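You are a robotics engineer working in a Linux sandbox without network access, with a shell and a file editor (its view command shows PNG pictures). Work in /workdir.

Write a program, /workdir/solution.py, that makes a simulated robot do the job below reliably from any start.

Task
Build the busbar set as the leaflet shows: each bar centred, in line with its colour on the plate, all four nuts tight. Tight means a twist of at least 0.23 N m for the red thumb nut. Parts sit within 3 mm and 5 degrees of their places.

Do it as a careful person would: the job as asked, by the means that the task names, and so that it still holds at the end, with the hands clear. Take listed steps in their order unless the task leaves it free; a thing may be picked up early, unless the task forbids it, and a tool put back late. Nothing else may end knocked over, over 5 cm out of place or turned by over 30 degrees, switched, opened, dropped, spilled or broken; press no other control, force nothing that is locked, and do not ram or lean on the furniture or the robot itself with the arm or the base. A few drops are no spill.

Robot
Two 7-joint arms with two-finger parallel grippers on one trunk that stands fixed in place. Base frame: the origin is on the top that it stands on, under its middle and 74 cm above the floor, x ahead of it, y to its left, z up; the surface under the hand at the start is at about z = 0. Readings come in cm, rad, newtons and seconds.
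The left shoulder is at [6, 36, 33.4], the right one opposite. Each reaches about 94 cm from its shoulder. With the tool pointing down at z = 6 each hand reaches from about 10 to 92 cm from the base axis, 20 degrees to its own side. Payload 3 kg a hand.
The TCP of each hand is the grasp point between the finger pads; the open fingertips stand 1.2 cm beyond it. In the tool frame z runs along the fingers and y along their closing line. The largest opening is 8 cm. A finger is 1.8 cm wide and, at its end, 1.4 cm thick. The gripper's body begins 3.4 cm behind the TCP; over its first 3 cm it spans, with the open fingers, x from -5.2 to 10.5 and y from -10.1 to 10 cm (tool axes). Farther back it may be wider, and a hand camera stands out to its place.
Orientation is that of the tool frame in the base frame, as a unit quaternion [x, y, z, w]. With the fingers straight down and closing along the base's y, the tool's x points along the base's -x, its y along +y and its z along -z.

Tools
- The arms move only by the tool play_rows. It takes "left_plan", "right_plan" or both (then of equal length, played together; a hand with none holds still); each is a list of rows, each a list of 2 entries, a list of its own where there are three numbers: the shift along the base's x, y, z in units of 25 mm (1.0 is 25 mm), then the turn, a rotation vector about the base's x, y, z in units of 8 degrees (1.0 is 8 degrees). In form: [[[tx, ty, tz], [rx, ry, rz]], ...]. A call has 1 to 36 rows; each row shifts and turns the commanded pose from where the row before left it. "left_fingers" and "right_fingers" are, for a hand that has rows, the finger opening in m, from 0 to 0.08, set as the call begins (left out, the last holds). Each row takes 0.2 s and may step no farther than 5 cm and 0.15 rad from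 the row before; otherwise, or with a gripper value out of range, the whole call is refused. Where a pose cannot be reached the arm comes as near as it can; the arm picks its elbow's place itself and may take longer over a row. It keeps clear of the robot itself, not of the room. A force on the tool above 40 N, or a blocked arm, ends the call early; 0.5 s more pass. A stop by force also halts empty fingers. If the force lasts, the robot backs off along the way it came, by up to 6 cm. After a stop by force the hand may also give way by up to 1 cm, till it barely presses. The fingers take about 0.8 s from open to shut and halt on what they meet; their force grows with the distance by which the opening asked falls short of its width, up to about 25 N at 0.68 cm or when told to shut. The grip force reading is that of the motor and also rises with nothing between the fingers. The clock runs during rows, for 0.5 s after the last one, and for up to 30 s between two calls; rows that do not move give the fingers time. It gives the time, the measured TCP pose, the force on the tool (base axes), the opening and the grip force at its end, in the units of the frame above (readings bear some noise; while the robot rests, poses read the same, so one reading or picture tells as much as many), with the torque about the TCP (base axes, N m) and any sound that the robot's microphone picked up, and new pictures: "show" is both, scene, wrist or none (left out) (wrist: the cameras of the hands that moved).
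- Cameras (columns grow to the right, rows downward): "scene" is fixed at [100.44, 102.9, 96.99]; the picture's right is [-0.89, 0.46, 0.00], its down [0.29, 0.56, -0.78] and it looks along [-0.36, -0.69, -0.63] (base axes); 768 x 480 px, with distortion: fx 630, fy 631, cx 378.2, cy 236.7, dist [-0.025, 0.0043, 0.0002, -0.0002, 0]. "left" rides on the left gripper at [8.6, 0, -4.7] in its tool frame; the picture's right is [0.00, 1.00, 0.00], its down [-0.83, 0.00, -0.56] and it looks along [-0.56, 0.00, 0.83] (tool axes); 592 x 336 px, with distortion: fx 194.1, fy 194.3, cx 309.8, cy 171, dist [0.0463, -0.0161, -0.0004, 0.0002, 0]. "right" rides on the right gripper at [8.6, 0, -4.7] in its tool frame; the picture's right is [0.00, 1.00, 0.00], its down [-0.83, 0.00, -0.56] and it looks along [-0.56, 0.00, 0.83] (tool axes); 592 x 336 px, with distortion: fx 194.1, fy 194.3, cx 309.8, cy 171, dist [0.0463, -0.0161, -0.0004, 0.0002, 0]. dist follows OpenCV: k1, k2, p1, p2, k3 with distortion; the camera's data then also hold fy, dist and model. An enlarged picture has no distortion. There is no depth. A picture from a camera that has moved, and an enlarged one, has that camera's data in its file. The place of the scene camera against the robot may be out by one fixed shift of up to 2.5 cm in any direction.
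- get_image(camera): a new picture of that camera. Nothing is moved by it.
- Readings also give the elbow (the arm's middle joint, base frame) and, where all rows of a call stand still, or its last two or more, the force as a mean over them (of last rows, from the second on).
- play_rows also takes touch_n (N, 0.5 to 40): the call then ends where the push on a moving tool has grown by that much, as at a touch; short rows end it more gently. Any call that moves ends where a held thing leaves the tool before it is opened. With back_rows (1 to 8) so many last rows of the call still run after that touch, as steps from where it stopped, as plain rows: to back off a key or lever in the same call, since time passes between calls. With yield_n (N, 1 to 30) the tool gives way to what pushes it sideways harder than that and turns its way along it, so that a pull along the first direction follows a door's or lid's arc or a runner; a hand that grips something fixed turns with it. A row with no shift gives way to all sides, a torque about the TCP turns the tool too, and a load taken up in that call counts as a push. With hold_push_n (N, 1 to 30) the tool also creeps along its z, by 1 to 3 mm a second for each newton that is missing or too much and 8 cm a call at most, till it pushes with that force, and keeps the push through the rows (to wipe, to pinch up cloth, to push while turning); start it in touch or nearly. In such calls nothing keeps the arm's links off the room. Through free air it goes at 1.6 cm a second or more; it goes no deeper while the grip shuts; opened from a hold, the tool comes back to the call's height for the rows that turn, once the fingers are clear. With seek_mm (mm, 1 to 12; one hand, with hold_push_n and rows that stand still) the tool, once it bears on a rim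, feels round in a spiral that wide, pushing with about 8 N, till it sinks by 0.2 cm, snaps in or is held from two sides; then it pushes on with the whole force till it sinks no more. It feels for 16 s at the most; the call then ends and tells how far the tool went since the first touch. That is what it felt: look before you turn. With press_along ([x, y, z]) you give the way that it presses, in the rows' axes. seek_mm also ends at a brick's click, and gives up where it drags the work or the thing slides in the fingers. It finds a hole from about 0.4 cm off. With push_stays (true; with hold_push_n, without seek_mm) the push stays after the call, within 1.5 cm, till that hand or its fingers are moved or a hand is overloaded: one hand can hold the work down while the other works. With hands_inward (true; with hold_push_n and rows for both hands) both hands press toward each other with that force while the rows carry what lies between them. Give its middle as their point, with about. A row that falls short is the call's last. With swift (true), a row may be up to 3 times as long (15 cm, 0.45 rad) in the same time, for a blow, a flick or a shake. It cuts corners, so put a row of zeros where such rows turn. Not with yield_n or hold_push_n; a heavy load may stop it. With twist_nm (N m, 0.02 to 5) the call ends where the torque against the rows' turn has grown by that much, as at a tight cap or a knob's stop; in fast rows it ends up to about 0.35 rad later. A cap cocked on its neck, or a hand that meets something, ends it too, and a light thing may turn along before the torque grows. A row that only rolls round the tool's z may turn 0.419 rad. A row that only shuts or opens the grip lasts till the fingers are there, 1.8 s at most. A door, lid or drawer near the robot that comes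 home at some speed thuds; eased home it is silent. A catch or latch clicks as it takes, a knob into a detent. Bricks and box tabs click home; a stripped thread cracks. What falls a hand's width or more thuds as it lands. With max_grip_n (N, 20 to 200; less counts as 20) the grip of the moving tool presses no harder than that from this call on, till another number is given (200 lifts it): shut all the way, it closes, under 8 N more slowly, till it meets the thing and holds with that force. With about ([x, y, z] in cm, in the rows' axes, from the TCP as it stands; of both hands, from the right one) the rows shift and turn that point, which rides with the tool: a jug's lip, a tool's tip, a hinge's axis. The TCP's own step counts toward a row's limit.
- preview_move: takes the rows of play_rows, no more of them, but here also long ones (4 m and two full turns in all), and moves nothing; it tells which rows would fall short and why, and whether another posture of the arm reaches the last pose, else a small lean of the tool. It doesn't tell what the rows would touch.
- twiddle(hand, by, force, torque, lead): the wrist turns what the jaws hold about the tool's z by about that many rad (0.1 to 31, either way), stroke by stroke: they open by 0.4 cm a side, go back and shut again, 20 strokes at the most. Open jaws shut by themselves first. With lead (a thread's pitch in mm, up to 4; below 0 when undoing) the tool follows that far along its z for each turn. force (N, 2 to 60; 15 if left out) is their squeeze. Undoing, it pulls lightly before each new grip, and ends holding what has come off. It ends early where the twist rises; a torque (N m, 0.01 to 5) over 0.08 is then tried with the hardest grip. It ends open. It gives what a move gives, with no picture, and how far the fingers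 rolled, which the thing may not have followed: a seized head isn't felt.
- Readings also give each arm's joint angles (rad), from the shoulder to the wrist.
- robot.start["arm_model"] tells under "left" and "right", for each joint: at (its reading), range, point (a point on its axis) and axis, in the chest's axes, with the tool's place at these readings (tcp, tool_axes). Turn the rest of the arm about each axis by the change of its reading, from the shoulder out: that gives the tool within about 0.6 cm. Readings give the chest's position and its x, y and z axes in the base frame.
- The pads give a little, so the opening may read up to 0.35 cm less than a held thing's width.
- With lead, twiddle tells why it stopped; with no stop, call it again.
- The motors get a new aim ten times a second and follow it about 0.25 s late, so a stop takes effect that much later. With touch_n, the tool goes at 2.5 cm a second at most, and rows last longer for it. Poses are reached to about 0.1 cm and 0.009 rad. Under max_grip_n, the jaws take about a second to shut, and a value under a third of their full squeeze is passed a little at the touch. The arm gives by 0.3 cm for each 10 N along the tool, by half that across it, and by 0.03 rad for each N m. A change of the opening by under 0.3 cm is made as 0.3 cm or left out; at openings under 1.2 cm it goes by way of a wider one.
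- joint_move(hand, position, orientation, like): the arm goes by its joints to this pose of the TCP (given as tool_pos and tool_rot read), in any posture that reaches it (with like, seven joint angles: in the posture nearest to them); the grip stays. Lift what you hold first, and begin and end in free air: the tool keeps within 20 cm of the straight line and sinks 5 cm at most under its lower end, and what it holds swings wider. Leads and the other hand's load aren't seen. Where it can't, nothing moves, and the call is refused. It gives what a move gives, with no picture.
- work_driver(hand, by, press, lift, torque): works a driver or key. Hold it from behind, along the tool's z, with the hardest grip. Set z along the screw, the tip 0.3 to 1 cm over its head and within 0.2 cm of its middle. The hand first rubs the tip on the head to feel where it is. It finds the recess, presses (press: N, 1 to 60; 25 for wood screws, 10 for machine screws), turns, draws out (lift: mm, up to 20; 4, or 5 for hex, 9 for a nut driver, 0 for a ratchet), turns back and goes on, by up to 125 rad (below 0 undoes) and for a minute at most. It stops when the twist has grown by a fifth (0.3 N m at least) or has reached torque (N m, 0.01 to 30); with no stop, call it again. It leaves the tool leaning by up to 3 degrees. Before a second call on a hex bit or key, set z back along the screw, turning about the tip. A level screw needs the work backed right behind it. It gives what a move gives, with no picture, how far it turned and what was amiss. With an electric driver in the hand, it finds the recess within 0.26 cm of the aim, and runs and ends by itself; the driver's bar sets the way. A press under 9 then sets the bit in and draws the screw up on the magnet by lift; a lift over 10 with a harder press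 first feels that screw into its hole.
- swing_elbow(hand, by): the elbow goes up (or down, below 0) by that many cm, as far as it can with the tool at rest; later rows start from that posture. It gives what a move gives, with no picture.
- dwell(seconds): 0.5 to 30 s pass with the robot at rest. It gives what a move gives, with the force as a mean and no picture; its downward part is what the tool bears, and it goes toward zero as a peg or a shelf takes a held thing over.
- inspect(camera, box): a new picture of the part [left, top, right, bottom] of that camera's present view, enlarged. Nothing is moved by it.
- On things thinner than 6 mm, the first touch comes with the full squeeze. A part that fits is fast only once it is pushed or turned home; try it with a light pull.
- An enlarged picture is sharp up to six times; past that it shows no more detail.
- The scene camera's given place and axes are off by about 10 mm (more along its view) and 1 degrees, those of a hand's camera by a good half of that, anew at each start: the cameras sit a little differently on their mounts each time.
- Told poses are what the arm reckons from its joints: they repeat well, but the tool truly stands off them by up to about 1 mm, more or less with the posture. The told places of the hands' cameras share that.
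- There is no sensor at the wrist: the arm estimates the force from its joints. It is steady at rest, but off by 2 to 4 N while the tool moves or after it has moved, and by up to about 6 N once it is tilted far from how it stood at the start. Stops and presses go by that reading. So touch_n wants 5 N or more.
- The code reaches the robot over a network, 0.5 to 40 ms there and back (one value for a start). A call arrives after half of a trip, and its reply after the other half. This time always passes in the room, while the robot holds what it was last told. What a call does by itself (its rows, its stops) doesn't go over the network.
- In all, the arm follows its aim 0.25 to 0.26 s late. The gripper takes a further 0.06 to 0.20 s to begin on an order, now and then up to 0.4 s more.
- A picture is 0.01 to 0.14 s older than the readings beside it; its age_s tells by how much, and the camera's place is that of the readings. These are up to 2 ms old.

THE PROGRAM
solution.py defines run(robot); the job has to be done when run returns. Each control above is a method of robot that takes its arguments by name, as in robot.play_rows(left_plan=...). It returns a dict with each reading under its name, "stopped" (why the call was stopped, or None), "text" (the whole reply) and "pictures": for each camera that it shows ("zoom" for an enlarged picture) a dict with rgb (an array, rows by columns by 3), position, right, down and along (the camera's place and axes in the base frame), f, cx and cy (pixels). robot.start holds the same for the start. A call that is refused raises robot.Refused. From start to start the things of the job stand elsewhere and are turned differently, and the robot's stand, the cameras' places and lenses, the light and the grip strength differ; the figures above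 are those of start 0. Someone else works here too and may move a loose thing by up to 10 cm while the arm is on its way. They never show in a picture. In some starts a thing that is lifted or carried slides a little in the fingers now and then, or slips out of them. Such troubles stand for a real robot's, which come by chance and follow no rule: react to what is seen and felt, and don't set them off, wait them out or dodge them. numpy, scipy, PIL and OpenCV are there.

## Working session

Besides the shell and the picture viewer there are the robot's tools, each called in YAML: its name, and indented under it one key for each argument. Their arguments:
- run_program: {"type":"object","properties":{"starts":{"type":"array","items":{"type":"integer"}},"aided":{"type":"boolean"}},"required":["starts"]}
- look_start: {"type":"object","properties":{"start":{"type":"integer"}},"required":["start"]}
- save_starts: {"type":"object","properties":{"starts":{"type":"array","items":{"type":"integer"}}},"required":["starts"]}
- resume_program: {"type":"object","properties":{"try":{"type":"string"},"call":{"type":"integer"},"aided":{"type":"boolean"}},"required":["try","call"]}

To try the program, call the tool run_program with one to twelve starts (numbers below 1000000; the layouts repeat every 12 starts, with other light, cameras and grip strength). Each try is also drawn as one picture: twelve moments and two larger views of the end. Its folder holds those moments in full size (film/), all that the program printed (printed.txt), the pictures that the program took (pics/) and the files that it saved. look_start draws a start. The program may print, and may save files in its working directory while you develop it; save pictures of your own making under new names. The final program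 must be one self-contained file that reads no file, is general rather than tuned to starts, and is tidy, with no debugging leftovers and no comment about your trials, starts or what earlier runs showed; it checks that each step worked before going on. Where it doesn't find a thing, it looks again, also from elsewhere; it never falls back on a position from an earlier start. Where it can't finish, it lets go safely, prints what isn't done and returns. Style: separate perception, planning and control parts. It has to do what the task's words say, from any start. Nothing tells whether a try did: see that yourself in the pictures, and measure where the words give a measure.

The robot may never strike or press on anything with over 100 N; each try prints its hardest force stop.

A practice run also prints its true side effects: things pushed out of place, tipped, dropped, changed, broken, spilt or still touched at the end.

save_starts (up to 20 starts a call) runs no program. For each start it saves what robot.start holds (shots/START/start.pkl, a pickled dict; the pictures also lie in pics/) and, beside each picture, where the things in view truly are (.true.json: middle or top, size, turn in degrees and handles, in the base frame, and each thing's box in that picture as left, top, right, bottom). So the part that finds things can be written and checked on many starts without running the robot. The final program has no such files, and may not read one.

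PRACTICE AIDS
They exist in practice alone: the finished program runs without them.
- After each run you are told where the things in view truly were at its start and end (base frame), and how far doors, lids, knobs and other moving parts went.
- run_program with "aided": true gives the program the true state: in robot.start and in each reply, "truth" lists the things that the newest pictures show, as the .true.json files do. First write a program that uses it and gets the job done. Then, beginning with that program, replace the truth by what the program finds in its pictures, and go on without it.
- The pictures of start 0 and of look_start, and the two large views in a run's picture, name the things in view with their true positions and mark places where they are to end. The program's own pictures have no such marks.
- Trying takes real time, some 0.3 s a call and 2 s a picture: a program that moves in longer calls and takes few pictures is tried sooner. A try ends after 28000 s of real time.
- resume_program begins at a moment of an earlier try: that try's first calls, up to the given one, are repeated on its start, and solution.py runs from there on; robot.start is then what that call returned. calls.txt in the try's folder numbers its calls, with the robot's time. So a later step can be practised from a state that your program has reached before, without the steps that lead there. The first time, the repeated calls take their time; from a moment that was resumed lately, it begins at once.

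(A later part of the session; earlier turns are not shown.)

```bash
cd /workdir && cat src/b_perception.py
```

```text
# ======================================================================================
# Perception
# ======================================================================================

# What a fit gave: the pose, the share of the visible edges that the picture bears out, the share of
# the coloured faces that have their colour, how much of the part was in view, and the pose's error.
Fit = namedtuple("Fit", "pose quality colour seen error")

DIRECTIONS = 8


def ramp(value, zero, one):
    return np.clip((value - zero) / (one - zero), 0, 1)


class View:
    """A picture without distortion, with the place of its camera."""

    def __init__(self, picture, mount, balance, blockers=()):
        axes = np.array([picture[k] for k in ("right", "down", "along")], float).T
        self.told = frame(picture["position"], Rotation.from_matrix(axes).as_matrix())
        self.camera = self.told @ mount
        self.focal, self.centre = picture["f"], np.array([picture["cx"], picture["cy"]])
        self.image = cv2.GaussianBlur((picture["rgb"] * balance).astype(np.float32), (0, 0), 0.8)
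        self.size = np.array(self.image.shape[1::-1])
        self.blockers = list(blockers)
        self.slopes = [cv2.Sobel(self.image, cv2.CV_32F, *d, scale=0.125) for d in ((1, 0), (0, 1))]
        self.noise = max(0.7, float(np.percentile(np.linalg.norm(self.slopes[0][::2, ::2], axis=2), 40)))
        self.cache = {}

    @property
    def eye(self):
        return self.camera[:3, 3]

    def project(self, points):
        """Pixels and depths of points of the base frame."""
        local = carry(inverse(self.camera), points)
        depth = np.maximum(local[..., 2], 1e-3)
        return self.centre + self.focal * local[..., :2] / depth[..., None], depth

    def contains(self, pixels, border=3):
        return ((pixels > border) & (pixels < self.size - 1 - border)).all(-1)

    def sample(self, pixels, image=None):
        pixels = pixels.astype(np.float32)
        return cv2.remap(self.image if image is None else image, pixels[..., 0], pixels[..., 1],
                         cv2.INTER_LINEAR)

    def colour_map(self, name):
        """For each pixel, from 0 to 1, how well it has the named colour."""
        if "hsv" not in self.cache:
            self.cache["hsv"] = cv2.split(cv2.cvtColor(self.image / 255, cv2.COLOR_RGB2HSV))
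        hue, saturation, value = self.cache["hsv"]

        def tint(middle, width, least):
            return ramp(np.abs(wrap(hue - middle)), 1.6 * width, width) * ramp(saturation, 0.6 * least, least) \
                * ramp(value, 0.08, 0.16)

        makers = {
            "red": lambda: tint(2, 11, 0.35),
            "brown": lambda: tint(12, 8, 0.3),
            "copper": lambda: tint(22, 6, 0.45),
            "yellow": lambda: tint(52, 11, 0.55),
            "green": lambda: tint(100, 27, 0.22),
            "blue": lambda: tint(222, 25, 0.42),
            "black": lambda: ramp(value / np.percentile(value, 65), 0.55, 0.4) * ramp(saturation, 0.55, 0.35),
            "grey": lambda: np.maximum(ramp(saturation, 0.16, 0.08), tint(225, 45, 0.01) * ramp(saturation, 0.4, 0.3))
            * ramp(value, 0.12, 0.2),
            "mark": lambda: np.max([self.colour_map(c) for c in BAR_COLOURS], axis=0),
        }
        if name not in self.cache:
            self.cache[name] = makers[name]().astype(np.float32)
        return self.cache[name]

    def edge_maps(self, radius):
        """For each direction of an edge's normal, from 0 to 1, how clear an edge lies within the radius."""
        if radius not in self.cache:
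            if radius:
                kernel = np.ones((2 * radius + 1,) * 2, np.uint8)
                maps = [cv2.blur(cv2.dilate(m, kernel), kernel.shape) for m in self.edge_maps(0)]
            else:
                angles = np.arange(DIRECTIONS) * np.pi / DIRECTIONS
                across = [np.linalg.norm(float(np.cos(a)) * self.slopes[0] + float(np.sin(a)) * self.slopes[1], axis=2)
                          for a in angles]
                clear = [np.maximum(across[k] - across[k - DIRECTIONS // 2] - self.noise, 0)
                         for k in range(DIRECTIONS)]
                maps = [c / (c + 5 * self.noise) for c in clear]
            self.cache[radius] = np.array(maps, np.float32)
        return self.cache[radius]

    def edges_of(self, shape, p, blockers):
        """The shape's visible edge points (in its own frame), their normals in the picture, their
        weights, and the share of its outline that they make up."""
        points, directions, weights = shape.outline(carry(inverse(p), self.eye))
        world = carry(p, points)
        pixels, depth = self.project(world)
        along = self.project(carry(p, points + 0.01 * directions))[0] - pixels
        keep = self.contains(pixels) & (depth > 1) & ~hidden(world, self.eye, self.blockers + list(blockers))
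        keep &= np.linalg.norm(along, axis=1) > 0.15 * 0.01 * self.focal / depth
        normals = unit(along[keep])[:, ::-1] * (-1, 1)
        return points[keep], normals, weights[keep], weights[keep].sum() / max(weights.sum(), 1e-9)

    def swatches_of(self, shape, p, blockers):
        names, points = shape.swatches(carry(inverse(p), self.eye))
        world = carry(p, points)
        keep = self.contains(self.project(world)[0]) & ~hidden(world, self.eye, self.blockers + list(blockers))
        return names[keep], points[keep]

    def colour_share(self, names, world):
        pixels = np.round(self.project(world)[0]).astype(int).clip(0, self.size - 1)
        return float(np.mean([self.colour_map(n)[v, u] for n, (u, v) in zip(names, pixels)] or [0]))

    def nearest_edges(self, pixels, normals, reach):
        """How far along each normal the picture's edge lies, and whether there is one within reach."""
        steps = np.arange(-int(2 * reach.max()) - 3, int(2 * reach.max()) + 4) / 2
        line = pixels[:, None] + steps[None, :, None] * normals[:, None]
        sideways = 1.3 * normals[:, None, ::-1] * (-1, 1)
        profile = sum(self.sample(line + k * sideways) for k in (-1, 0, 1)) / 3
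        slope = np.linalg.norm(profile[:, 2:] - profile[:, :-2], axis=2)
        before, here, after = slope[:, :-2], slope[:, 1:-1], slope[:, 2:]
        offset = steps[2:-2] + 0.25 * (before - after) / np.minimum(before - 2 * here + after, -1e-6)
        peak = (here > before) & (here >= after) & (here > 1.8 * self.noise) & (np.abs(offset) <= reach[:, None])
        merit = np.where(peak, here / (1 + (1.5 * offset / reach[:, None]) ** 2), 0)
        rows, best = np.arange(len(pixels)), merit.argmax(1)
        return np.where(merit[rows, best] > 0, offset[rows, best], 0), merit[rows, best] > 0


def search(view, shape, p, span, step, blockers=(), about=(0, 0, 0)):
    """The pose on a grid round p (span and step: twists about a point of the part) that fits best."""
    points, normals, weights, _ = view.edges_of(shape, p, blockers)
    if len(points) < 12:
        return p
    thin = slice(None, None, len(points) // 260 + 1)
    points, normals, weights = points[thin], normals[thin], weights[thin]
    names, spots = (part[::2] for part in view.swatches_of(shape, p, blockers))
    colours = sorted(set(names))
    layer = np.r_[np.round(np.arctan2(normals[:, 1], normals[:, 0]) / np.pi * DIRECTIONS) % DIRECTIONS,
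                  [DIRECTIONS + colours.index(n) for n in names]].astype(int)
    weights = np.r_[weights / weights.sum(), np.full(len(spots), 0.3 / max(len(spots), 1))]
    points = np.vstack([points, spots]) - about
    pivot = p @ pose(about)
    depth = np.median(view.project(carry(pivot, points))[1])
    moving = span > 0
    for _ in range(2):
        ranges = [np.arange(-round(s / d), round(s / d) + 1) * d if s else [0.0] for s, d in zip(span, step)]
        grid = np.array(list(itertools.product(*ranges)))
        moved = points @ Rotation.from_rotvec(grid[:, 3:]).as_matrix().transpose(0, 2, 1) + grid[:, None, :3]
        pixels = np.round(view.project(carry(pivot, moved))[0]).clip(-1, view.size).astype(int)
        radius = int(np.clip(round(0.45 * step[:3][moving[:3]].max() * view.focal / depth), 0, 6))
        maps = np.concatenate([view.edge_maps(radius)] + [view.colour_map(c)[None] for c in colours])
        inside = pixels.clip(0, view.size - 1)
        values = np.where((inside == pixels).all(-1), maps[layer, inside[..., 1], inside[..., 0]], 0.2)
        pivot = pivot @ twist(grid[(values @ weights).argmax()])
        span, step = np.where(moving, step, 0), step / 3
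    return pivot @ inverse(pose(about))


def refine(views, shape, p, doubt, blockers=(), prior=None, reaches=(3.5, 2.5, 2.0, 2.0)):
    """Fits the shape's edges to those of the pictures. doubt: how far it may be from the prior pose."""
    prior = p if prior is None else prior
    for reach in reaches:
        found, seen = [], []
        for view in views:
            points, normals, weights, share = view.edges_of(shape, p, blockers)
            if len(points) < 8:
                continue
            pixels, depth = view.project(carry(p, points))
            grain = np.hypot(1, 0.02 * view.focal / depth)
            offset, hit = view.nearest_edges(pixels, normals, reach * grain)
            found.append((view, points, normals, weights, pixels + offset[:, None] * normals, hit, grain))
            seen.append(share)
        if not found:
            return Fit(p, 0.0, 0.0, 0.0, doubt)
        for _ in range(3):
            information = np.diag(doubt ** -2.0)
            pull = -untwist(inverse(prior) @ p) / doubt ** 2
            agreed = total = 0.0
            for view, points, normals, weights, targets, hit, grain in found:
                pixels, depth = view.project(carry(p, points))
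                miss = ((pixels - targets) * normals).sum(1) / grain
                slope = np.c_[view.focal * normals, -((pixels - view.centre) * normals).sum(1)]
                slope = slope / (depth * grain)[:, None] @ view.camera[:3, :3].T @ p[:3, :3]
                jacobian = np.c_[slope, np.cross(points, slope)]
                trust = hit * weights / (1 + (miss / (0.25 * reach)) ** 2)
                information += jacobian.T @ (trust[:, None] * jacobian)
                pull -= jacobian.T @ (trust * miss)
                agreed += weights @ (hit & (np.abs(miss) < 0.9))
                total += weights.sum()
            p = p @ twist(np.linalg.solve(information, pull))
    colour = max(view.colour_share(names, carry(p, spots))
                 for view in views for names, spots in [view.swatches_of(shape, p, blockers)])
    return Fit(p, agreed / total, colour, max(seen), np.sqrt(np.diag(np.linalg.inv(information))))


def coloured_places(view, shape, rest, middle, radius, count):
    """Poses, best first, at which the colours of a shape that lies like `rest` show from above."""
    boxes = [(name, rest @ box.pose, np.abs(rest[:3, :3]) @ box.half) for name, box in shape.paint]
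    height = np.median([p[2, 3] + half[2] for _, p, half in boxes])
    extent = max(np.linalg.norm(np.abs(p[:2, 3]) + half[:2]) for _, p, half in boxes) + 1.5
    cell = 0.4 if shape is JIG else 0.25
    half_kernel, half_map = round(extent / cell), round((radius + extent) / cell)
    cells = np.stack(np.meshgrid(*[np.arange(-half_map, half_map + 1) * cell] * 2), -1)
    pixels = view.project(np.dstack([cells + middle[:2], np.full(cells.shape[:2], height)]))[0]
    maps = {name: view.sample(pixels.clip(-9, 2000), view.colour_map(name)) for name, _, _ in boxes}
    crop = slice(half_map - half_kernel, half_map + half_kernel + 1)
    best, best_yaw = np.zeros(cells.shape[:2], np.float32), np.zeros(cells.shape[:2])
    for yaw in np.arange(0, 180, 5.0) if shape is not NUT else (0.0,):
        local = cells[crop, crop] @ pose(yaw=yaw)[:2, :2]
        score = 0
        for name, image in maps.items():
            outside = np.min([(np.abs(local - p[:2, 3]) - half[:2]).max(-1) for n, p, half in boxes if n == name], 0)
            inner, band = ramp(outside, cell, -cell / 2), (outside > 0.4) & (outside < 1.4)
            kernel = inner / inner.sum() - 0.6 * band / band.sum()
            score = score + cv2.filter2D(image, -1, kernel.astype(np.float32), borderType=cv2.BORDER_CONSTANT)
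        score = score / len(maps)
        best_yaw[score > best] = yaw
        best = np.maximum(best, score)
    best[np.linalg.norm(cells, axis=-1) > radius] = 0
    places = []
    while len(places) < count and best.max() > 0.15:
        at = np.unravel_index(best.argmax(), best.shape)
        places.append(pose(np.r_[cells[at] + middle[:2], 0], best_yaw[at]) @ rest)
        local = np.abs((cells - cells[at]) @ pose(yaw=best_yaw[at])[:2, :2])
        best[(local[..., 0] < max(2.2, 0.5 * extent)) & (local[..., 1] < 2.2)] = 0
    return places


def level_twist(p, shift, turn):
    """A range or doubt for a part that lies flat, whichever of its axes is up: a shift in the plane
    and a turn about the vertical."""
    up = np.round(np.abs(p[2, :3]))
    return spread(shift * (1 - up), turn * up)


def fit_lying(view, shape, p, span, blockers=()):
    """Fits a part that lies on a level surface within `span` cm of the pose p."""
    turn = 0 if shape is NUT and abs(p[2, 2]) > 0.5 else min(6.0, 4 * span)
    p = search(view, shape, p, level_twist(p, span, turn), spread([span / 8] * 3, [max(turn, 1) / 3] * 3), blockers)
    return refine([view], shape, p, spread([0.1] * 3, [0.3] * 3) + level_twist(p, 3, 3 * turn), blockers)


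def fit_held(view, shape, tool, hold):
    """Fits a part between the fingers. The pads fix three of its freedoms; in the others it may have slid."""
    def in_part(shifts, degrees):
        axes = np.round(np.abs(hold[:3, :3]))
        return spread(axes @ shifts, axes @ degrees)

    p, turning = tool @ inverse(hold), 0.4 if shape is NUT else 1
    slid = search(view, shape, p, in_part((1.5, 0, 1.05), (0, 16, 0)) * turning, spread([0.15] * 3, [2] * 3),
                  about=hold[:3, 3])
    slid = refine([view], shape, slid, in_part((0.3, 0.07, 0.15), (0.5, 1.0, 0.5)))
    stayed = refine([view], shape, p, in_part((0.04, 0.07, 0.05), (0.5, 0.3, 0.5)))
    return slid if slid.quality > stayed.quality + 0.05 else stayed


def merit(fit):
    return fit.quality * min(1.0, fit.colour / 0.7) * min(1.0, fit.seen / 0.6)


def locate(view, shape, rest, middle, radius, blockers=(), count=6):
    """Fits, best first, of the parts of this shape that lie like `rest` within the radius."""
    fits = [fit_lying(view, shape, p, 1.0 if shape is NUT else 2.4, blockers)
            for p in coloured_places(view, shape, rest, np.asarray(middle, float), radius, count)]
    return distinct(shape, fits)


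def pose_scores(views, shape, poses, blur):
    """How well the pictures' edges and colours bear out each of many poses."""
    edges = shape.edges[::len(shape.edges) // 110 + 1]
    grid = np.array(list(itertools.product(np.linspace(-0.9, 0.9, 12 // len(shape.paint)), (-0.7, 0.7), (-0.7, 0.7))))
    scores = np.zeros(len(poses))
    for view in views:
        local = (inverse(view.camera) @ poses).astype(np.float32)
        axes, origin = local[:, :3, :3].transpose(0, 2, 1), local[:, None, :3, 3]

        def read(maps, layer, points):
            pixels = np.round(view.centre + view.focal * points[..., :2] / np.maximum(points[..., 2:], 1)).astype(int)
            inside = pixels.clip(0, view.size - 1)
            return np.where((inside == pixels).all(-1), maps[layer, inside[..., 1], inside[..., 0]], 0.25)

        points, along = edges[:, :3] @ axes + origin, edges[:, 3:6] @ axes
        slope = along[..., :2] * points[..., 2:] - points[..., :2] * along[..., 2:]
        layer = np.round(np.arctan2(slope[..., 0], -slope[..., 1]) / np.pi * DIRECTIONS).astype(int) % DIRECTIONS
        facing = np.minimum(*[(edges[:, k:k + 3] @ axes * points).sum(-1) for k in (6, 9)]) < 0
        weights = edges[:, 12] * facing + 1e-3
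        scores += (read(view.edge_maps(blur), layer, points) * weights).sum(1) / weights.sum(1)
        scores += 0.6 * np.mean([read(view.colour_map(name)[None], 0, carry(box.pose, grid * box.half) @ axes + origin)
                                 for name, box in shape.paint], axis=(0, 2))
    return scores


def locate_fallen(views, shape, middle, radius, blockers, taken):
    """Fits, best first, of the parts of this shape within the radius, however they lie.

    taken: the poses of such parts that are known and to be left out.
    """
    centre = pose(shape.size[2] / 2 * Z)
    guesses = []
    for view, roll in itertools.product(views, (0,) if shape is SHROUD else (0, 90)):
        for p in coloured_places(view, shape, raised(shape.rolled(roll), 1.5), middle, radius, 6):
            ray = (p @ centre)[:3, 3] - view.eye
            line = np.array([frame(view.eye + ray * (height - view.eye[2]) / ray[2], (pose(yaw=yaw) @ p)[:3, :3])
                             for height in np.arange(0.3, 9, 0.5)
                             for yaw in (range(0, 180, 20) if shape is NUT else (0,))])
            guesses.append(line[pose_scores(views, shape, line @ inverse(centre), 3).argmax()])
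    chance = np.random.default_rng(0)
    for count, tries, scale, blur in [(36, 80, 1.0, 3)] * 3 + [(16, 100, 0.5, 2)] * 4 + [(10, 100, 0.2, 1)] * 4:
        doubt = scale * spread((0.3 + shape.size[0] / 25, 0.4, 0.4), (22, *[60 / shape.size[0]] * 2))
        ranked = []
        for p in guesses[:count]:
            steps = chance.normal(size=(tries, 6)) * doubt * (chance.random((tries, 6)) < 0.6)
            moves = np.tile(np.eye(4), (tries + 1, 1, 1))
            moves[1:, :3, 3], moves[1:, :3, :3] = steps[:, :3], Rotation.from_rotvec(steps[:, 3:]).as_matrix()
            scores = pose_scores(views, shape, p @ moves @ inverse(centre), blur)
            ranked.append((scores.max(), p @ moves[scores.argmax()]))
        guesses = []
        for _, p in sorted(ranked, key=lambda entry: -entry[0]):
            if sum(gap(p, other)[0] < 1 for other in guesses + 3 * [known @ centre for known in taken]) < 3:
                guesses.append(p)
    return distinct(shape, [fit_any_way(views, shape, p @ inverse(centre), blockers) for p in guesses])


def fit_any_way(views, shape, p, blockers):
    """Fits a part near the pose p, and tells which of its sides is up."""
    rolls = {SUPPORT: (0, 90, 180, 270), CLAMP: (0, 90, 180, 270)}.get(shape, (0,))
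    return max([refine(views, shape, p @ shape.rolled(roll), spread([0.5] * 3, [8] * 3), blockers) for roll in rolls],
               key=lambda fit: fit.quality)


def distinct(shape, fits):
    """The fits, best first, without those that overlap a better one."""
    kept = []
    for fit in sorted(fits, key=merit, reverse=True):
        body = body_box(shape, fit.pose, 0.6 if shape.size[1] < 1 else -0.3)
        if all(separation(body, body_box(shape, other.pose)) > 0 for other in kept):
            kept.append(fit)
    return kept


def body_box(shape, p, margin=0.0):
    return Box(p @ pose(shape.size[2] / 2 * Z), shape.size / 2 + margin)


def corners(shape, p, margin):
    box = body_box(shape, p, margin)
    return carry(box.pose, np.array(list(itertools.product((-1, 1), repeat=3))) * box.half)


def find_jig(view, middle):
    """The jig in a picture of a camera that is not yet calibrated; its plain patches are towards -y."""
    doubt = spread((2, 2, 1), (2, 2, 10))
    fits = []
    for p in coloured_places(view, JIG, pose(PLATE_HEIGHT * Z), np.asarray(middle, float), 25, 3):
        p = search(view, JIG, p, spread((2, 2, 0.9), (0, 0, 4)), spread((0.4, 0.4, 0.45), (1, 1, 2)))
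        fits += [refine([view], JIG, p @ pose(yaw=yaw), doubt, reaches=(5, 4, 3, 2, 2)) for yaw in (0, 180)]
    return max(fits, key=merit, default=None)


def find_leaflet(view, jig):
    """The leaflet, which stands behind the jig."""
    p = search(view, LEAFLET, jig @ pose((-18, 0, -PLATE_HEIGHT), 90), spread((16, 7, 0), (0, 0, 16)),
               spread((0.7, 0.7, 0.7), (2, 2, 2)))
    return refine([view], LEAFLET, p, spread((2, 2, 0.2), (1, 0.3, 5)))


def plate_balance(view, jig):
    """Gains for the three channels that make the jig's plate grey."""
    spots = [(x, y, 0) for x in np.linspace(-8, 8, 9) for y in (-11.5, -2.5, 0, 2.5, 11.5)]
    pixels = view.project(carry(jig, spots))[0]
    colours = view.sample(pixels[view.contains(pixels)][None])[0]
    colours = colours[np.argsort(colours.sum(1))[:max(5, len(colours) * 2 // 3)]]
    return 1 / np.median(colours / colours.mean(1, keepdims=True), axis=0)


def lane_colours(view, jig):
    """The colours of the plate's patches, lane by lane."""
    offsets = np.array([(x, y, 0) for x in (-0.6, 0, 0.6) for y in (-0.4, 0, 0.4)])
    share = {(colour, x): view.colour_share([colour] * len(offsets), carry(jig, offsets + (x, PATCH_Y, 0)))
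             for colour in BAR_COLOURS for x in LANES}
    return max(itertools.permutations(BAR_COLOURS), key=lambda order: sum(share[k] for k in zip(order, LANES)))


def rib_angle(view, nut):
    """How far a nut's ribs are turned against the x axis of its pose, within the pitch of the ribs."""
    angles, radii = np.meshgrid(np.radians(np.arange(0, 360, 1.5)), np.linspace(1.3, 1.62, 12))
    rim = np.dstack([radii * np.cos(angles), radii * np.sin(angles), np.full(radii.shape, NUT.size[2])])
    reach = view.sample(view.project(carry(nut, rim))[0], view.colour_map("red"))
    return np.degrees(np.angle((reach * np.exp(1j * RIBS * angles)).sum())) / RIBS


def solve_mount(sightings, jig):
    """The camera's true place against its told one, and the jig's pose.

    sightings: pairs of the camera's told pose and the jig's pose in the camera's frame.
    """
    def unpack(x):
        return twist(x[:6]), pose((x[6], x[7], PLATE_HEIGHT), x[8], x[9], x[10])

    def misses(x):
        mount, where = unpack(x)
        each = [untwist(inverse(where) @ told @ mount @ seen) / spread([0.03] * 3, [0.1] * 3)
                for told, seen in sightings]
        return np.concatenate(each + [x[:6] / spread([0.6] * 3, [1.0] * 3), x[9:] / 0.1])

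    solved = least_squares(misses, np.r_[np.zeros(6), jig[:2, 3], heading(jig), 0, 0], loss="soft_l1")
    return (*unpack(solved.x), float(np.sqrt(np.mean(solved.fun ** 2))))
```

```bash
cd /workdir && cat src/c_control.py src/z_debug.py exp_drop.py tmp/fall.py tmp/ev.sh build.py
```

```text
# ======================================================================================
# Control
# ======================================================================================

FLIP = pose(pitch=180)              # turns an upright frame into the tool's, and back
SHOULDER_X, SHOULDER_Y = 6.0, 36.0
EMPTY = 0.08                        # shut fingers that hold nothing read less than this
STILL = [[0, 0, 0], [0, 0, 0]]

# Close to its own foot an arm needs its hand tucked in under the wrist, one way round or the other.
# For each posture: the tool's heading against the arm when the last joint is in the middle of its range,
# and the place (distance from the shoulder's axis, height) and joints at which the arm changes over.
Posture = namedtuple("Posture", "middle radius height joints")
PLAIN = Posture(-45, 36, 15, [-0.28, -0.19, 0.0, 2.85, 0.0, 0.48, -0.79])
TUCKED = [Posture(87, 27, 12, [-1.26, 0.22, 1.12, 2.61, 2.7, -0.47, -1.1]),
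          Posture(183, 27, 12, [0.71, 0.22, -1.12, 2.61, -2.7, -0.47, -0.47])]
CHANGE_AZIMUTH = 16


def downward(xyz, yaw, tilt=0.0):
    """A tool pose with the fingers down; a tilt turns its camera towards the vertical."""
    return pose(xyz, yaw) @ FLIP @ pose(pitch=tilt)


class Chain:
    """Where an arm's joint angles put its tool."""

    def __init__(self, start, side):
        model = start["arm_model"][side]
        chest = frame(start["chest position"], Rotation.from_matrix(np.transpose(start["chest axes"])).as_matrix())
        self.rest = np.array(model["at"])
        self.points, self.axes = carry(chest, model["point"]), unit(np.array(model["axis"])) @ chest[:3, :3].T
        self.tool = chest @ frame(model["tcp"], Rotation.from_matrix(np.transpose(model["tool_axes"])).as_matrix())

    def tool_at(self, joints):
        result = np.eye(4)
        turns = Rotation.from_rotvec(self.axes * (joints - self.rest)[:, None]).as_matrix()
        for point, turn in zip(self.points, turns):
            result = result @ frame(point - turn @ point, turn)
        return result @ self.tool


class Arm:
    """One arm with its gripper and its camera."""

    def __init__(self, robot, side):
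        self.robot, self.side = robot, side
        self.sign = 1 if side == "left" else -1
        self.mount, self.balance = np.eye(4), np.ones(3)
        self.camera_places, self.posture, self.chain = [], PLAIN, Chain(robot.start, side)
        lens = robot.start["pictures"][side]
        self.lens = lens["f"], np.array([lens["cx"], lens["cy"]]), lens.get("dist", (0, 0))
        self.picture_size = np.array(lens["rgb"].shape[1::-1])
        self.take(robot.start)

    def take(self, reply):
        """Takes over the readings of a reply; true if the call ran to its end."""
        self.reply = reply
        self.pose = frame(reply[self.side + "_tool_pos"],
                          Rotation.from_quat(reply[self.side + "_tool_rot"]).as_matrix())
        self.opening = reply[self.side + "_grip_width"]
        self.force = np.array(reply[self.side + "_wrist_force"])
        self.torque = reply[self.side + "_wrist_torque"][2]
        self.joints = reply[self.side + "_joint angles"]
        self.pictured = False
        return not reply["stopped"]

    def polar(self, p):
        """A pose's distance from the shoulder's axis, and its azimuth."""
        x, y = p[:2, 3] - (SHOULDER_X, self.sign * SHOULDER_Y)
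        return np.hypot(x, y), np.degrees(np.arctan2(y, x))

    def winding(self, p, posture):
        """How far a tool pose turns the last joint from the middle of its range."""
        return wrap(heading(p @ FLIP) - self.polar(p)[1] - self.sign * posture.middle)

    def posture_for(self, p):
        if self.polar(p)[0] > (31.5 if self.posture is PLAIN else 32.5):
            return PLAIN
        return min(TUCKED, key=lambda posture: abs(self.winding(p, posture)) - 30 * (posture is self.posture))

    def gate(self, posture):
        """The pose at which the arm takes up a posture, or leaves it."""
        shoulder = pose((SHOULDER_X, self.sign * SHOULDER_Y, 0), self.sign * CHANGE_AZIMUTH)
        return shoulder @ downward((posture.radius, 0, posture.height), self.sign * posture.middle)

    def reach(self, tool, joints):
        return self.take(self.robot.joint_move(hand=self.side, position=tool[:3, 3].tolist(), like=list(joints),
                                               orientation=Rotation.from_matrix(tool[:3, :3]).as_quat().tolist()))

    def change_posture(self, posture, steps=6):
        """Goes over to the posture in steps, each of which tilts a held part only a little."""
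        done = all(self.reach(self.chain.tool_at(joints), joints.tolist())
                   for joints in np.linspace(self.joints, posture.joints, steps + 1)[1:])
        self.posture = min([PLAIN] + TUCKED, key=lambda p: abs(p.joints[4] - self.joints[4]))
        return done

    def is_wound(self):
        """Whether the elbow has wandered from its place over the line from shoulder to hand."""
        return self.posture is PLAIN and max(abs(self.joints[2]), abs(self.joints[4])) > 0.8

    def unwind(self):
        joints = list(self.joints)
        joints[0], joints[2], joints[4] = -self.sign * float(np.radians(self.polar(self.pose)[1])), 0.0, 0.0
        return self.reach(self.pose, joints)

    def rows_through(self, targets, step, turn_step=8.0):
        """Rows that lead through the poses, turning the way round that the wrist allows."""
        path = [self.pose]
        wound = self.sign * (np.degrees(self.joints[6]) + 45)
        wound += wrap(self.winding(self.pose, self.posture) - wound)
        for target in targets:
            start = path[-1]
            spin = self.winding(target, self.posture) - wound + self.polar(target)[1] - self.polar(start)[1]
            if abs(wrap(spin)) < 10:
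                spin = wrap(spin)
            wound += spin - self.polar(target)[1] + self.polar(start)[1]
            lean = Rotation.from_matrix((pose(yaw=-spin) @ target)[:3, :3] @ start[:3, :3].T).as_rotvec()
            shift = target[:3, 3] - start[:3, 3]
            count = int(np.ceil(max(np.linalg.norm(shift) / step,
                                    np.hypot(spin, np.degrees(np.linalg.norm(lean))) / turn_step, 1e-6)))
            shares = np.r_[np.arange(0.5, count), count] / count if step > 1 and count > 1 \
                else np.arange(1, count + 1) / count
            path += [frame(start[:3, 3] + t * shift, pose(yaw=spin * t)[:3, :3]
                           @ Rotation.from_rotvec(lean * t).as_matrix() @ start[:3, :3]) for t in shares]
        # The robot rounds each row, so every row makes up for what those before it left out.
        rows, place, axes = [], self.pose[:3, 3], self.pose[:3, :3]
        for p in path[1:]:
            shift = np.round(p[:3, 3] - place, 2)
            turn = np.round(Rotation.from_matrix(p[:3, :3] @ axes.T).as_rotvec(), 3)
            place, axes = place + shift, Rotation.from_rotvec(turn).as_matrix() @ axes
            rows.append([(shift / 2.5).tolist(), (np.degrees(turn) / 8).tolist()])
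        return rows

    def play(self, rows, opening=None, **options):
        if opening is not None:
            options[self.side + "_fingers"] = float(np.clip(opening, 0, 8)) / 100
        for first in range(0, len(rows), 36):
            if not self.take(self.robot.play_rows(**{self.side + "_plan": rows[first:first + 36]}, **options)):
                return False
        return True

    def move(self, *targets, step=4.0, opening=None):
        """Goes through the poses and comes to rest; true if nothing stopped it."""
        return self.play(self.rows_through(targets, step) + [STILL], opening)

    def feel(self, target, force=8.0, step=0.5):
        """Goes slowly to the pose; false if it touched something on the way."""
        return self.play(self.rows_through([target], step) + [STILL], touch_n=force)

    def rise(self, height, step=2.0):
        return height <= 0 or self.move(raised(self.pose, height), step=step)

    def lower(self, level, force=7.0, step=0.3):
        """Goes straight down to this height; false if it touched something on the way."""
        return self.feel(raised(self.pose, level - self.pose[2, 3]), force, step)

    def seek(self, width):
        """Presses lightly and feels round till the held part sinks."""
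        self.play([STILL] * 3, hold_push_n=8, seek_mm=10 * width)

    def screw(self, angle):
        """Turns a free-running nut down by this angle at most; returns how far the fingers rolled."""
        self.take(self.robot.twiddle(hand=self.side, by=float(np.clip(np.radians(angle), 0.1, 31)), force=15,
                                     torque=0.08, lead=10 * THREAD_PITCH))
        return np.degrees(self.reply.get("fingers rolled", 0.0))

    def roll(self, angle):
        """Turns the hand clockwise about the vertical; returns the torque against that."""
        count = int(np.ceil(abs(angle) / 8))
        self.play([[[0, 0, 0], [0, 0, -angle / 8 / count]]] * count)
        return self.torque

    def is_at(self, p):
        distance, angle = gap(self.pose, p)
        return distance < 0.4 and angle < 2.0

    def set_fingers(self, opening):
        return self.play([STILL], opening)

    def fingers(self, margin=0.1):
        return placed_boxes(finger_boxes(self.opening), self.pose, margin)

    def box_around(self, points):
        """The part of the camera's picture that shows these points."""
        focal, centre, dist = self.lens
        local = carry(inverse(self.pose @ self.camera_place() @ self.mount), points)
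        flat = (local[:, :2] / np.maximum(local[:, 2:], 0.5)).clip(-1.7, 1.7)
        square = (flat ** 2).sum(1, keepdims=True).clip(0, 3)
        pixels = centre + focal * flat * (1 + dist[0] * square + dist[1] * square ** 2)
        half = np.clip(np.ptp(pixels, axis=0) / 2 + 8, self.picture_size / 10, self.picture_size / 2)
        middle = np.clip((pixels.min(0) + pixels.max(0)) / 2, half, self.picture_size - half)
        return np.r_[middle - half, middle + half]

    def camera_place(self):
        first = self.camera_places[0]
        return first @ twist(np.mean([untwist(inverse(first) @ p) for p in self.camera_places], axis=0))

    def look(self, points=None):
        """A new picture, enlarged to the points if any are given. The camera's told place is finer
        than the tool's reading, so it also sharpens the tool's pose."""
        box = np.r_[0, 0, self.picture_size] if points is None else self.box_around(points)
        picture = self.robot.inspect(camera=self.side, box=[int(v) for v in box])["pictures"]["zoom"]
        view = View(picture, self.mount, self.balance)
        if not self.pictured:
            self.camera_places.append(inverse(self.pose) @ view.told)
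        self.pose, self.pictured = view.told @ inverse(self.camera_place()), True
        view.blockers = self.fingers()
        return view


# ---------------- debug layer (never in the final program) ----------------
import pickle as _pk, re as _re, sys as _sys, time as _time, builtins as _bi, traceback as _tb
np.set_printoptions(precision=2, suppress=True, linewidth=200)
_VIEWS = []
_LOG = open('log.txt', 'w')
_T0 = _time.time()
def _log(*a): _bi.print(*a, file=_LOG, flush=True)
def print(*a): _log('##', *a)
def _p(p): return f"({p[0,3]:.2f},{p[1,3]:.2f},{p[2,3]:.2f}|" + ",".join(f"{a:.2f}" for a in Rotation.from_matrix(p[:3,:3]).as_euler('ZYX',degrees=True)) + ")"
def _f(f): return f"{_p(f.pose)} q{f.quality:.2f} c{f.colour:.2f} s{f.seen:.2f} e{f.error[:3]}"
_oi = View.__init__
def _vi(self, picture, mount, balance, blockers=()):
    _oi(self, picture, mount, balance, blockers); self.n = len(_VIEWS)
    d = {k: v for k, v in picture.items() if k != 'rgb'}
    d.update(jpg=cv2.imencode('.jpg', picture['rgb'], [cv2.IMWRITE_JPEG_QUALITY, 97, cv2.IMWRITE_JPEG_SAMPLING_FACTOR, cv2.IMWRITE_JPEG_SAMPLING_FACTOR_444])[1], mount=mount.copy(), balance=np.array(balance), fits=[])
    _VIEWS.append(d)
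View.__init__ = _vi
_ol = Arm.look
def _look(self, points=None):
    v = _ol(self, points); _VIEWS[-1].update(hand=self.side, tool=self.pose.copy(), opening=self.opening, time=self.reply['time'], by=_sys._getframe(1).f_code.co_name)
    _log(f"    view {v.n} {self.side} f{v.focal:.0f} noise {v.noise:.1f} {_VIEWS[-1]['by']}"); return v
Arm.look = _look
_orf = refine
def refine(views, shape, p, doubt, blockers=(), *a, **k):
    f = _orf(views, shape, p, doubt, blockers, *a, **k)
    for v in views: _VIEWS[v.n]['fits'].append(dict(shape=shape.name, start=p, pose=f.pose, q=f.quality, c=f.colour, s=f.seen, e=f.error, blockers=[tuple(b) for b in blockers]))
    st = [x.name for x in _tb.extract_stack(limit=5)]
    if 'locate' not in st or merit(f) > 0.5: _log(f"      fit {shape.name} {_f(f)} d{untwist(inverse(p) @ f.pose) * [1,1,1,57.3,57.3,57.3]}")
    return f
_ot = Arm.take
def _take(self, reply):
    ok = _ot(self, reply)
    extra = [l for l in reply['text'].split('\n') if not l.startswith(('left_', 'right_', 'left joints', 'right joints', 'time', 'chest', 'stopped in', 'truth'))]
    st = _re.sub(r'\(\w+ hand\)|; the commanded pose.*', '', reply['stopped'] or '').replace('the force on the tool changed by as much as was asked', 'TOUCH')
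    _log(f"    #{_N[0]} t{reply['time']:.1f} {self.side[0]} {_p(self.pose @ FLIP)} w{self.opening:.2f} F{self.force} M{np.array(reply[self.side + '_wrist_torque'])} {'' if self.posture is PLAIN and reply[self.side + '_elbow'][2] > 48 else str(np.array(self.joints)) + ' EL' + str(reply[self.side + '_elbow'])} {'STOP ' + st if st else ''} {extra or ''}")
    return ok
Arm.take = _take
_N = [0]; _TRUE = []
class _Robot:
    def __init__(self, r): self._r = r; self.start = r.start; self.Refused = r.Refused; self._truth(r.start)
    def _truth(self, rep):
        t = rep.get('truth')
        if isinstance(t, dict): t = t.get('things') or [x for v in t.values() for x in (v['things'] if isinstance(v, dict) else v)]
        for x in t or []:
            k = (x['name'], tuple(x.get('centre', ())), x.get('yaw'), x.get('tilt'))
            if k not in _TRUE: _TRUE.append(k); _log('        TRUTH', *k)
    def __getattr__(self, n):
        def call(**k):
            _N[0] += 1
            try: rep = getattr(self._r, n)(**k)
            except self.Refused as e: _log('REFUSED', n, e); raise
            self._truth(rep); return rep
        return call
_SH = {s.name: s for s in [JIG, LEAFLET, RACK, COLUMN, *GRIPS]}
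class _P(_pk.Pickler):
    def persistent_id(self, o):
        if isinstance(o, Shape): return ('shape', o.name)
        if isinstance(o, Posture): return ('posture', ([PLAIN] + TUCKED).index(o))
        if isinstance(o, _Robot): return ('robot',)
        if isinstance(o, type) and globals().get(o.__name__) is o: return ('cls', o.__name__)
def _dump(job, name):
    try:
        with open(name, 'wb') as f: _P(f).dump(job)
    except Exception as e: _log('DUMP FAILED', e)
def _restore(robot, name):
    class U(_pk.Unpickler):
        def persistent_load(self, i): return _SH[i[1]] if i[0] == 'shape' else ([PLAIN] + TUCKED)[i[1]] if i[0] == 'posture' else robot if i[0] == 'robot' else globals()[i[1]]
    job = U(open(name, 'rb')).load()
    for a in job.arms: a.take(robot.start)
    return job
def _wrap(cls, name):
    o = getattr(cls, name)
    def w(self, *a, **k):
        if name == 'fill': _dump(self, f'state{_N[0]}.pkl'); _save()
        d = [f"{x.arm.side} {_p(x.part.pose)} hold{x.hold[:3,3]} open{x.opening:.2f} room{x.room:.2f}" if isinstance(x, Grasp) else x.name if isinstance(x, Seat) else '' for x in a]
        _log(f"{'=====' if name == 'fill' else '  >'} {name} call {_N[0]} real {_time.time() - _T0:.0f}", *d)
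        r = o(self, *a, **k)
        if name == 'look_at_held': _log('      hold', _p(self.held.hold @ FLIP))
        return r
    setattr(cls, name, w)
for _n in ('fill', 'approach', 'take', 'insert', 'align', 'release', 'confirm', 'look_at_held', 'tighten', 'nudge', 'run_down', 'recover', 'hand_over', 'put_down', 'find_fallen'):
    if hasattr(Job, _n): _wrap(Job, _n)
def _save(): _pk.dump(_VIEWS, open('views.pkl', 'wb'))
_orun = run
def _main(robot): _orun(robot)
def run(robot):
    try: _main(_Robot(robot))
    except Exception: _log(_tb.format_exc()); _bi.print(_tb.format_exc()[-600:])
    finally:
        _save(); _LOG.close()
        _bi.print(''.join([l for l in open('log.txt') if l.startswith('##')][-1:])[-150:], f'real {_time.time() - _T0:.0f}')
def _main(robot):
    job=Job(robot); job.survey()
    rng=np.random.default_rng(int(abs(robot.start['left_tool_pos'][0])*1000))
    cases=[]; mode=int(rng.integers(3)); print('mode',mode)
    def truth(arm):
        t=arm.reply.get('truth')
        if isinstance(t, dict): t = t.get('things') or [x for v in t.values() for x in (v['things'] if isinstance(v, dict) else v)]
        return [(x['name'],x.get('centre'),x.get('yaw'),x.get('tilt')) for x in t]
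    drops={0:[0,1,2,6,9,10,11,12,13,14,15],1:[2,4,6,8,9,10,12,13],2:[5,6,7,9,10,11,12,13]}[mode]
    builds={0:[],1:[0,1],2:[0,1,2,3,4]}[mode]
    for k,seat in enumerate(job.seats):
        try:
            if k in builds: job.fill(seat)
            if k not in drops: continue
            g=job.approach(job.find(seat)); job.take(g); arm=g.arm; arm.rise(2.5,step=.8); before=truth(arm)
            jig=job.jigs[arm.side]; place=seat.pose@plan_turn(arm,seat.shape,jig@seat.pose,job.held.hold,placed_boxes(LEAFLET.bulk,job.leaflet))
            goal=raised(jig@place,CARRY-(jig@place)[2,3])@job.held.hold
            if arm.posture is not PLAIN: goal=arm.gate(arm.posture)
            rows=arm.rows_through(plan_route(arm.pose,goal,goal[2,3],job.leaflet if arm.posture is PLAIN else None),4.0)
            n=int(rng.integers(1,len(rows)+1)); arm.play(rows[:n]); arm.play((rows[n:]+[STILL]*3)[:3],arm.opening+0.6); job.held=None
            at=arm.pose.copy(); arm.play([STILL]*5); ids=[]
            for p in plan_views(arm,at[:3,3]): job.go(arm,p,opening=8); ids.append(arm.look().n)
            cases.append(dict(shape=seat.shape.name,at=at,views=ids,truth=truth(arm),before=before,known=[(p.shape.name,p.pose) for p in job.fixed(arm)+job.rack+job.loose]))
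            print(seat.name,n,len(rows),at[:3,3],[x for x in cases[-1]['truth'] if x not in before]); _pk.dump(cases,open('cases.pkl','wb'))
        except Trouble as t:
            print(seat.name,t)
            if job.held: job.held.arm.set_fingers(4); job.held=None
    print('end')
import sys,time; sys.path.insert(0,'/workdir/tmp')
from vw import *
from multiprocessing import Pool
cv2.setNumThreads(1)
ALL={**SH,'leaflet':LEAFLET,'rack':RACK}
def one(a):
    run,i=a; c=pickle.load(open(f'/workdir/runs/{run}/cases.pkl','rb'))[i]; D=load(run); sh=SH[c['shape']]
    key=c['shape'].replace(' bar',' busbar'); T=[x for x in c['truth'] if key in x[0]]
    known=[Part(ALL[n],p,1) for n,p in c['known']]
    taken=[k.pose for k in known if k.shape is sh and k.pose[2,3]>1.0]
    T=[x for x in T if all(np.linalg.norm(carry(p,sh.size[2]/2*Z)-x[1])>.5 for p in taken)]
    t=min([x for x in T if x not in c['before']] or T,key=lambda x:np.linalg.norm(x[1][:2]-c['at'][:2,3])-(x[3]>20)*20,default=None)
    t0=time.time(); V=[view(D[n]) for n in c['views']]
    fits=locate_fallen(V,sh,c['at'][:2,3],22,solids_of([k for k in known if k.shape is not sh or k.pose[2,3]>1]),taken)
    def err(f,x): return np.linalg.norm(carry(f.pose,sh.size[2]/2*Z)-x[1])
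    if t is None: return f"{run[9:]}/{i} {sh.name} none; best {[round(merit(f),2) for f in fits[:2]]}",False
    f=min(fits,key=lambda f:err(f,t),default=None)
    if f is None: return f"{run[9:]}/{i} {sh.name} t{t[3]} nofit",False
    tilt=np.degrees(np.arccos(f.pose[2,2])); dt=abs(tilt-t[3]) if sh in (SUPPORT,CLAMP,SHROUD) else min(abs(tilt-t[3]),abs(180-tilt-t[3]))
    false=max([merit(g) for g in fits if min(err(g,x) for x in T)>.6]+[0])
    ok=err(f,t)<.3 and dt<6 and merit(f)>.6 and false<.55
    pickle.dump([dict(shape=sh.name,pose=g.pose,q=merit(g)) for g in fits[:3]],open(f'/workdir/tmp/fit_{run}_{i}.pkl','wb'))
    return f"{run[9:]}/{i} {sh.name} t{t[3]} err{err(f,t):.2f} dt{dt:.0f} q{f.quality:.2f} c{f.colour:.2f} s{f.seen:.2f} false{false:.2f} {time.time()-t0:.0f}s",ok
if __name__=='__main__':
    J=[(d.split('/')[-1],i) for d in sorted(glob.glob('/workdir/runs/033_*')) for i in range(len(pickle.load(open(d+'/cases.pkl','rb'))))]
    R=Pool(os.cpu_count()).map(one,J,1)
    for r,ok in R:
        if not ok: print(r)
    print(sum(ok for _,ok in R),len(R),R[0][0])
#!/bin/bash
# events of a batch
for d in /workdir/runs/$1_start*; do echo "--- ${d##*/}: $(grep -E '^##|REFUSED|Traceback|STOP' $d/log.txt | grep -vE 'mm from its place|^##     nut|TOUCH|torque asked|run down' | sed -E 's/^ +(#[0-9]+) t[0-9.]+ (. \([^|]*)\|.*STOP (stopped in row [0-9]+ )?/\1 \2) /; s/\[.stops so.*//; s/^## //' | cut -c1-130 | head -${2:-14} | tr '\n' ';')"; done
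import sys,os
parts=[f for f in ['a_geometry','b_perception','c_control','d_planning','e_job'] if os.path.exists(f'src/{f}.py')]
s=''.join(open(f'src/{f}.py').read() for f in parts)
if len(sys.argv)>1:
    s+=open('src/z_debug.py').read()
    for f in sys.argv[2:]: s+='\n'+open(f).read()
open('solution.py','w').write(s.rstrip('\n')+'\n'); compile(s,'solution.py','exec'); print(len(s.split('\n')),'lines')
```

```bash
cd /workdir && grep -H -B3 "left the tool" runs/*/log.txt | grep -E "#[0-9]+ t" | sed -E 's/F\[.*STOP/STOP/; s/F\[.*//; s/runs\///; s/log.txt//' | cut -c1-150 | head -60; cat tmp/vw.py
```

```text
011_start0/-    #9 t145.1 l (44.70,-5.32,11.30|-170.13,-0.36,0.20) w2.77 
011_start0/-    #10 t146.1 l (44.86,-5.32,11.24|-170.13,-0.36,0.20) w2.77 
011_start0/:    #11 t149.3 l (44.86,-5.36,7.41|-170.24,-0.36,0.20) w0.00 STOP stopped in row 3 : the held thing left the tool 
012_start0/:    #44 t86.8 l (44.85,-5.33,14.48|-170.24,0.21,0.25) w0.00 STOP stopped in row 4 : the held thing left the tool 
012_start6/-    #41 t80.9 l (66.42,0.00,5.14|-85.54,0.01,-0.16) w2.79 
012_start6/:    #42 t82.1 l (66.27,-0.10,16.11|-86.60,-0.17,0.32) w0.00 STOP stopped in row 5 : the held thing left the tool 
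016_start1/-    #62 t111.5 r (59.43,-8.43,5.20|85.22,-0.16,0.01) w2.80 
016_start1/:    #63 t112.7 r (59.46,-8.41,14.41|85.22,-0.08,-0.08) w0.00 STOP stopped in row 4 : the held thing left the tool 
016_start1/:    #114 t193.2 r (55.75,-44.14,15.83|94.13,0.16,0.17) w0.00 STOP stopped in row 4 : the held thing left the tool 
016_start4/:    #139 t226.3 r (61.79,-35.35,15.98|86.92,-0.33,-0.15) w0.00 STOP stopped in row 5 : the held thing left the tool 
021_start4/-    #57 t112.8 r (60.48,-1.78,5.23|90.89,-0.32,-0.33) w2.78 
021_start4/:    #58 t114.1 r (59.71,-1.36,12.85|95.59,0.09,-0.24) w0.00 STOP stopped in row 5 : the held thing left the tool 
021_start4/-    #226 t371.6 l (45.70,29.07,4.65|-99.17,0.07,-0.09) w2.76 
021_start4/:    #227 t372.9 l (45.63,26.74,12.09|-103.97,-0.02,-0.16) w0.00 STOP stopped in row 5 : the held thing left the tool 
029_start15/-    #68 t130.9 r (61.00,0.27,2.68|84.73,-0.40,0.10) w2.77 
029_start15/:    #69 t132.2 r (60.94,0.35,5.20|84.73,-0.41,-0.06) w0.00 STOP stopped in row 5 : the held thing left the tool 
029_start15/:    #174 t298.7 r (42.01,-32.22,14.57|102.09,0.13,0.34) w0.00 STOP stopped in row 6 : the held thing left the tool 
031_start17/-    #68 t1787.8 r (51.78,-11.09,8.30|113.26,0.25,-0.03) w2.84 
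031_start17/-    #69 t1789.7 r (51.92,-10.52,8.30|96.32,0.00,0.00) w2.73 
031_start17/-    #70 t1791.7 r (52.37,-10.08,8.32|78.72,-0.43,-0.20) w2.32 
031_start17/:    #71 t1794.2 r (53.10,-9.60,8.61|60.52,-1.36,-0.40) w0.00 STOP stopped in row 7 : the held thing left the tool ['stops so far: 2, the 
031_start17/-    #78 t1806.7 r (51.80,-11.10,8.31|113.57,0.38,-0.25) w2.84 
031_start17/-    #79 t1808.6 r (51.90,-10.51,8.32|96.32,0.17,-0.15) w2.70 
031_start17/-    #80 t1810.6 r (52.36,-10.05,8.32|78.72,-0.21,-0.47) w2.29 
031_start17/:    #81 t1813.1 r (53.06,-9.58,8.49|61.09,-1.14,-0.54) w0.00 STOP stopped in row 7 : the held thing left the tool ['stops so far: 2, the 
031_start17/-    #87 t1824.0 r (52.07,-11.77,8.28|114.24,0.07,-0.32) w2.87 
031_start17/-    #88 t1826.1 r (51.74,-11.00,8.26|113.92,0.22,0.13) w2.84 
031_start17/-    #89 t1828.1 r (51.88,-10.28,8.28|96.32,0.01,-0.16) w2.58 
031_start17/:    #90 t1830.8 r (52.34,-9.42,8.45|79.13,-0.60,-0.35) w0.00 STOP stopped in row 7 : the held thing left the tool ['stops so far: 2, the 
031_start17/-    #156 t1951.1 l (37.43,3.60,8.18|-71.20,-0.73,-0.04) w2.58 
031_start17/-    #157 t1953.0 l (36.99,3.23,8.23|-89.19,-0.81,0.16) w2.23 
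031_start17/:    #158 t1955.1 l (36.30,2.74,8.51|-107.98,-0.98,0.56) w0.00 STOP stopped in row 7 : the held thing left the tool ['stops so far: 3, the
031_start17/-    #163 t1963.6 l (36.96,5.01,8.27|-35.17,0.25,0.04) w2.93 
031_start17/-    #164 t1965.7 l (37.97,4.27,8.13|-35.38,0.25,0.04) w2.73 
031_start17/-    #165 t1967.6 l (38.08,3.50,8.32|-53.08,-0.56,0.15) w2.06 
031_start17/:    #166 t1969.0 l (37.91,2.84,8.55|-63.60,-0.78,0.48) w0.00 STOP stopped in row 3 : the held thing left the tool ['stops so far: 3, the 
031_start17/-    #172 t1980.2 l (36.98,5.04,8.29|-35.06,-0.25,-0.04) w4.52 
031_start17/-    #173 t1981.3 l (36.96,5.01,8.29|-35.06,-0.29,-0.15) w2.93 
031_start17/-    #174 t1983.5 l (38.03,4.24,8.19|-35.17,-0.14,-0.07) w2.67 
031_start17/:    #175 t1986.1 l (38.55,3.30,8.60|-53.24,-1.43,0.46) w0.00 STOP stopped in row 7 : the held thing left the tool ['stops so far: 3, the 
031_start17/-    #182 t1999.2 l (36.94,4.98,8.24|-35.53,-0.18,-0.18) w4.44 
031_start17/-    #183 t2000.3 l (36.98,5.01,8.22|-35.53,-0.18,-0.18) w2.93 
031_start17/-    #184 t2002.4 l (38.10,4.17,8.13|-35.64,-0.07,-0.22) w2.64 
031_start17/:    #185 t2004.2 l (38.52,3.27,8.56|-53.49,-1.08,-0.10) w0.00 STOP stopped in row 6 : the held thing left the tool ['stops so far: 3, the
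"""dev helpers: load views.pkl of a run, rebuild View objects, draw overlays"""
import sys,pickle,cv2,numpy as np,glob,os
sys.path.insert(0,'/workdir')
src=''.join(open(f'/workdir/src/{f}.py').read() for f in ['a_geometry','b_perception','c_control','d_planning'] if os.path.exists(f'/workdir/src/{f}.py'))
exec(compile(src,'lib','exec'),globals())
np.set_printoptions(precision=2,suppress=True,linewidth=200)
def load(run): return pickle.load(open(f'/workdir/runs/{run}/views.pkl','rb'))
def rgb(d): return cv2.imdecode(d['jpg'],1)
def view(d,mount=None):
    p=dict(d); p['rgb']=rgb(d); v=View(p,d['mount'] if mount is None else mount,d['balance'])
    if 'tool' in d: v.blockers=placed_boxes(finger_boxes(d['opening']),d['tool'],0.1)
    return v
def P(p): return f"({p[0,3]:.2f},{p[1,3]:.2f},{p[2,3]:.2f}|" + ",".join(f"{a:.2f}" for a in Rotation.from_matrix(p[:3,:3]).as_euler('ZYX',degrees=True)) + ")"
def F(f): return f"{P(f.pose)} q{f.quality:.2f} c{f.colour:.2f} s{f.seen:.2f} e{f.error[:3]}"
SH={s.name:s for s in [JIG,SUPPORT,CLAMP,BARRIER,SHROUD,NUT,*BARS.values()]}
def draw(d,fits=None,scale=1,label=''):
    v=view(d); im=cv2.resize(rgb(d),None,fx=scale,fy=scale,interpolation=cv2.INTER_CUBIC)
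    for f in (d['fits'] if fits is None else fits):
        s=SH.get(f['shape'])
        if s is None: continue
        pts=v.edges_of(s,f['pose'],[Box(*b) for b in f.get('blockers',[])])[0]
        col=(0,255,0) if f.get('q',1)>.7 else (255,255,0) if f.get('q',1)>.5 else (255,0,255)
        for u in (v.project(carry(f['pose'],pts))[0]+.5)*scale-.5: cv2.circle(im,tuple(int(x*8) for x in u),6,col,-1,cv2.LINE_AA,3)
    cv2.putText(im,label,(4,16),0,.55,(255,255,255),2); cv2.putText(im,label,(4,16),0,.55,(0,0,0),1)
    return im
def sheet(ims,cols,out,w=None):
    if w: ims=[cv2.resize(i,(w,round(i.shape[0]*w/i.shape[1])),interpolation=cv2.INTER_AREA) for i in ims]
    H=max(i.shape[0] for i in ims); W=max(i.shape[1] for i in ims)
    S=np.zeros((H*((len(ims)+cols-1)//cols),W*cols,3),np.uint8)
    for k,i in enumerate(ims): S[k//cols*H:k//cols*H+i.shape[0],k%cols*W:k%cols*W+i.shape[1]]=i
    cv2.imwrite(out,S[...,::-1])
if __name__=='__main__':
    a=sys.argv[1:]; plain='-p' in a; a=[x for x in a if x!='-p']
    V=load(a[0]); ns=[int(x) for x in a[1:]]
    sheet([draw(V[n],[] if plain else None,1 if len(ns)>2 else 2,str(n)) for n in ns],1 if len(ns)<3 else 2 if len(ns)<7 else 3,'/workdir/tmp/m.png')
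```

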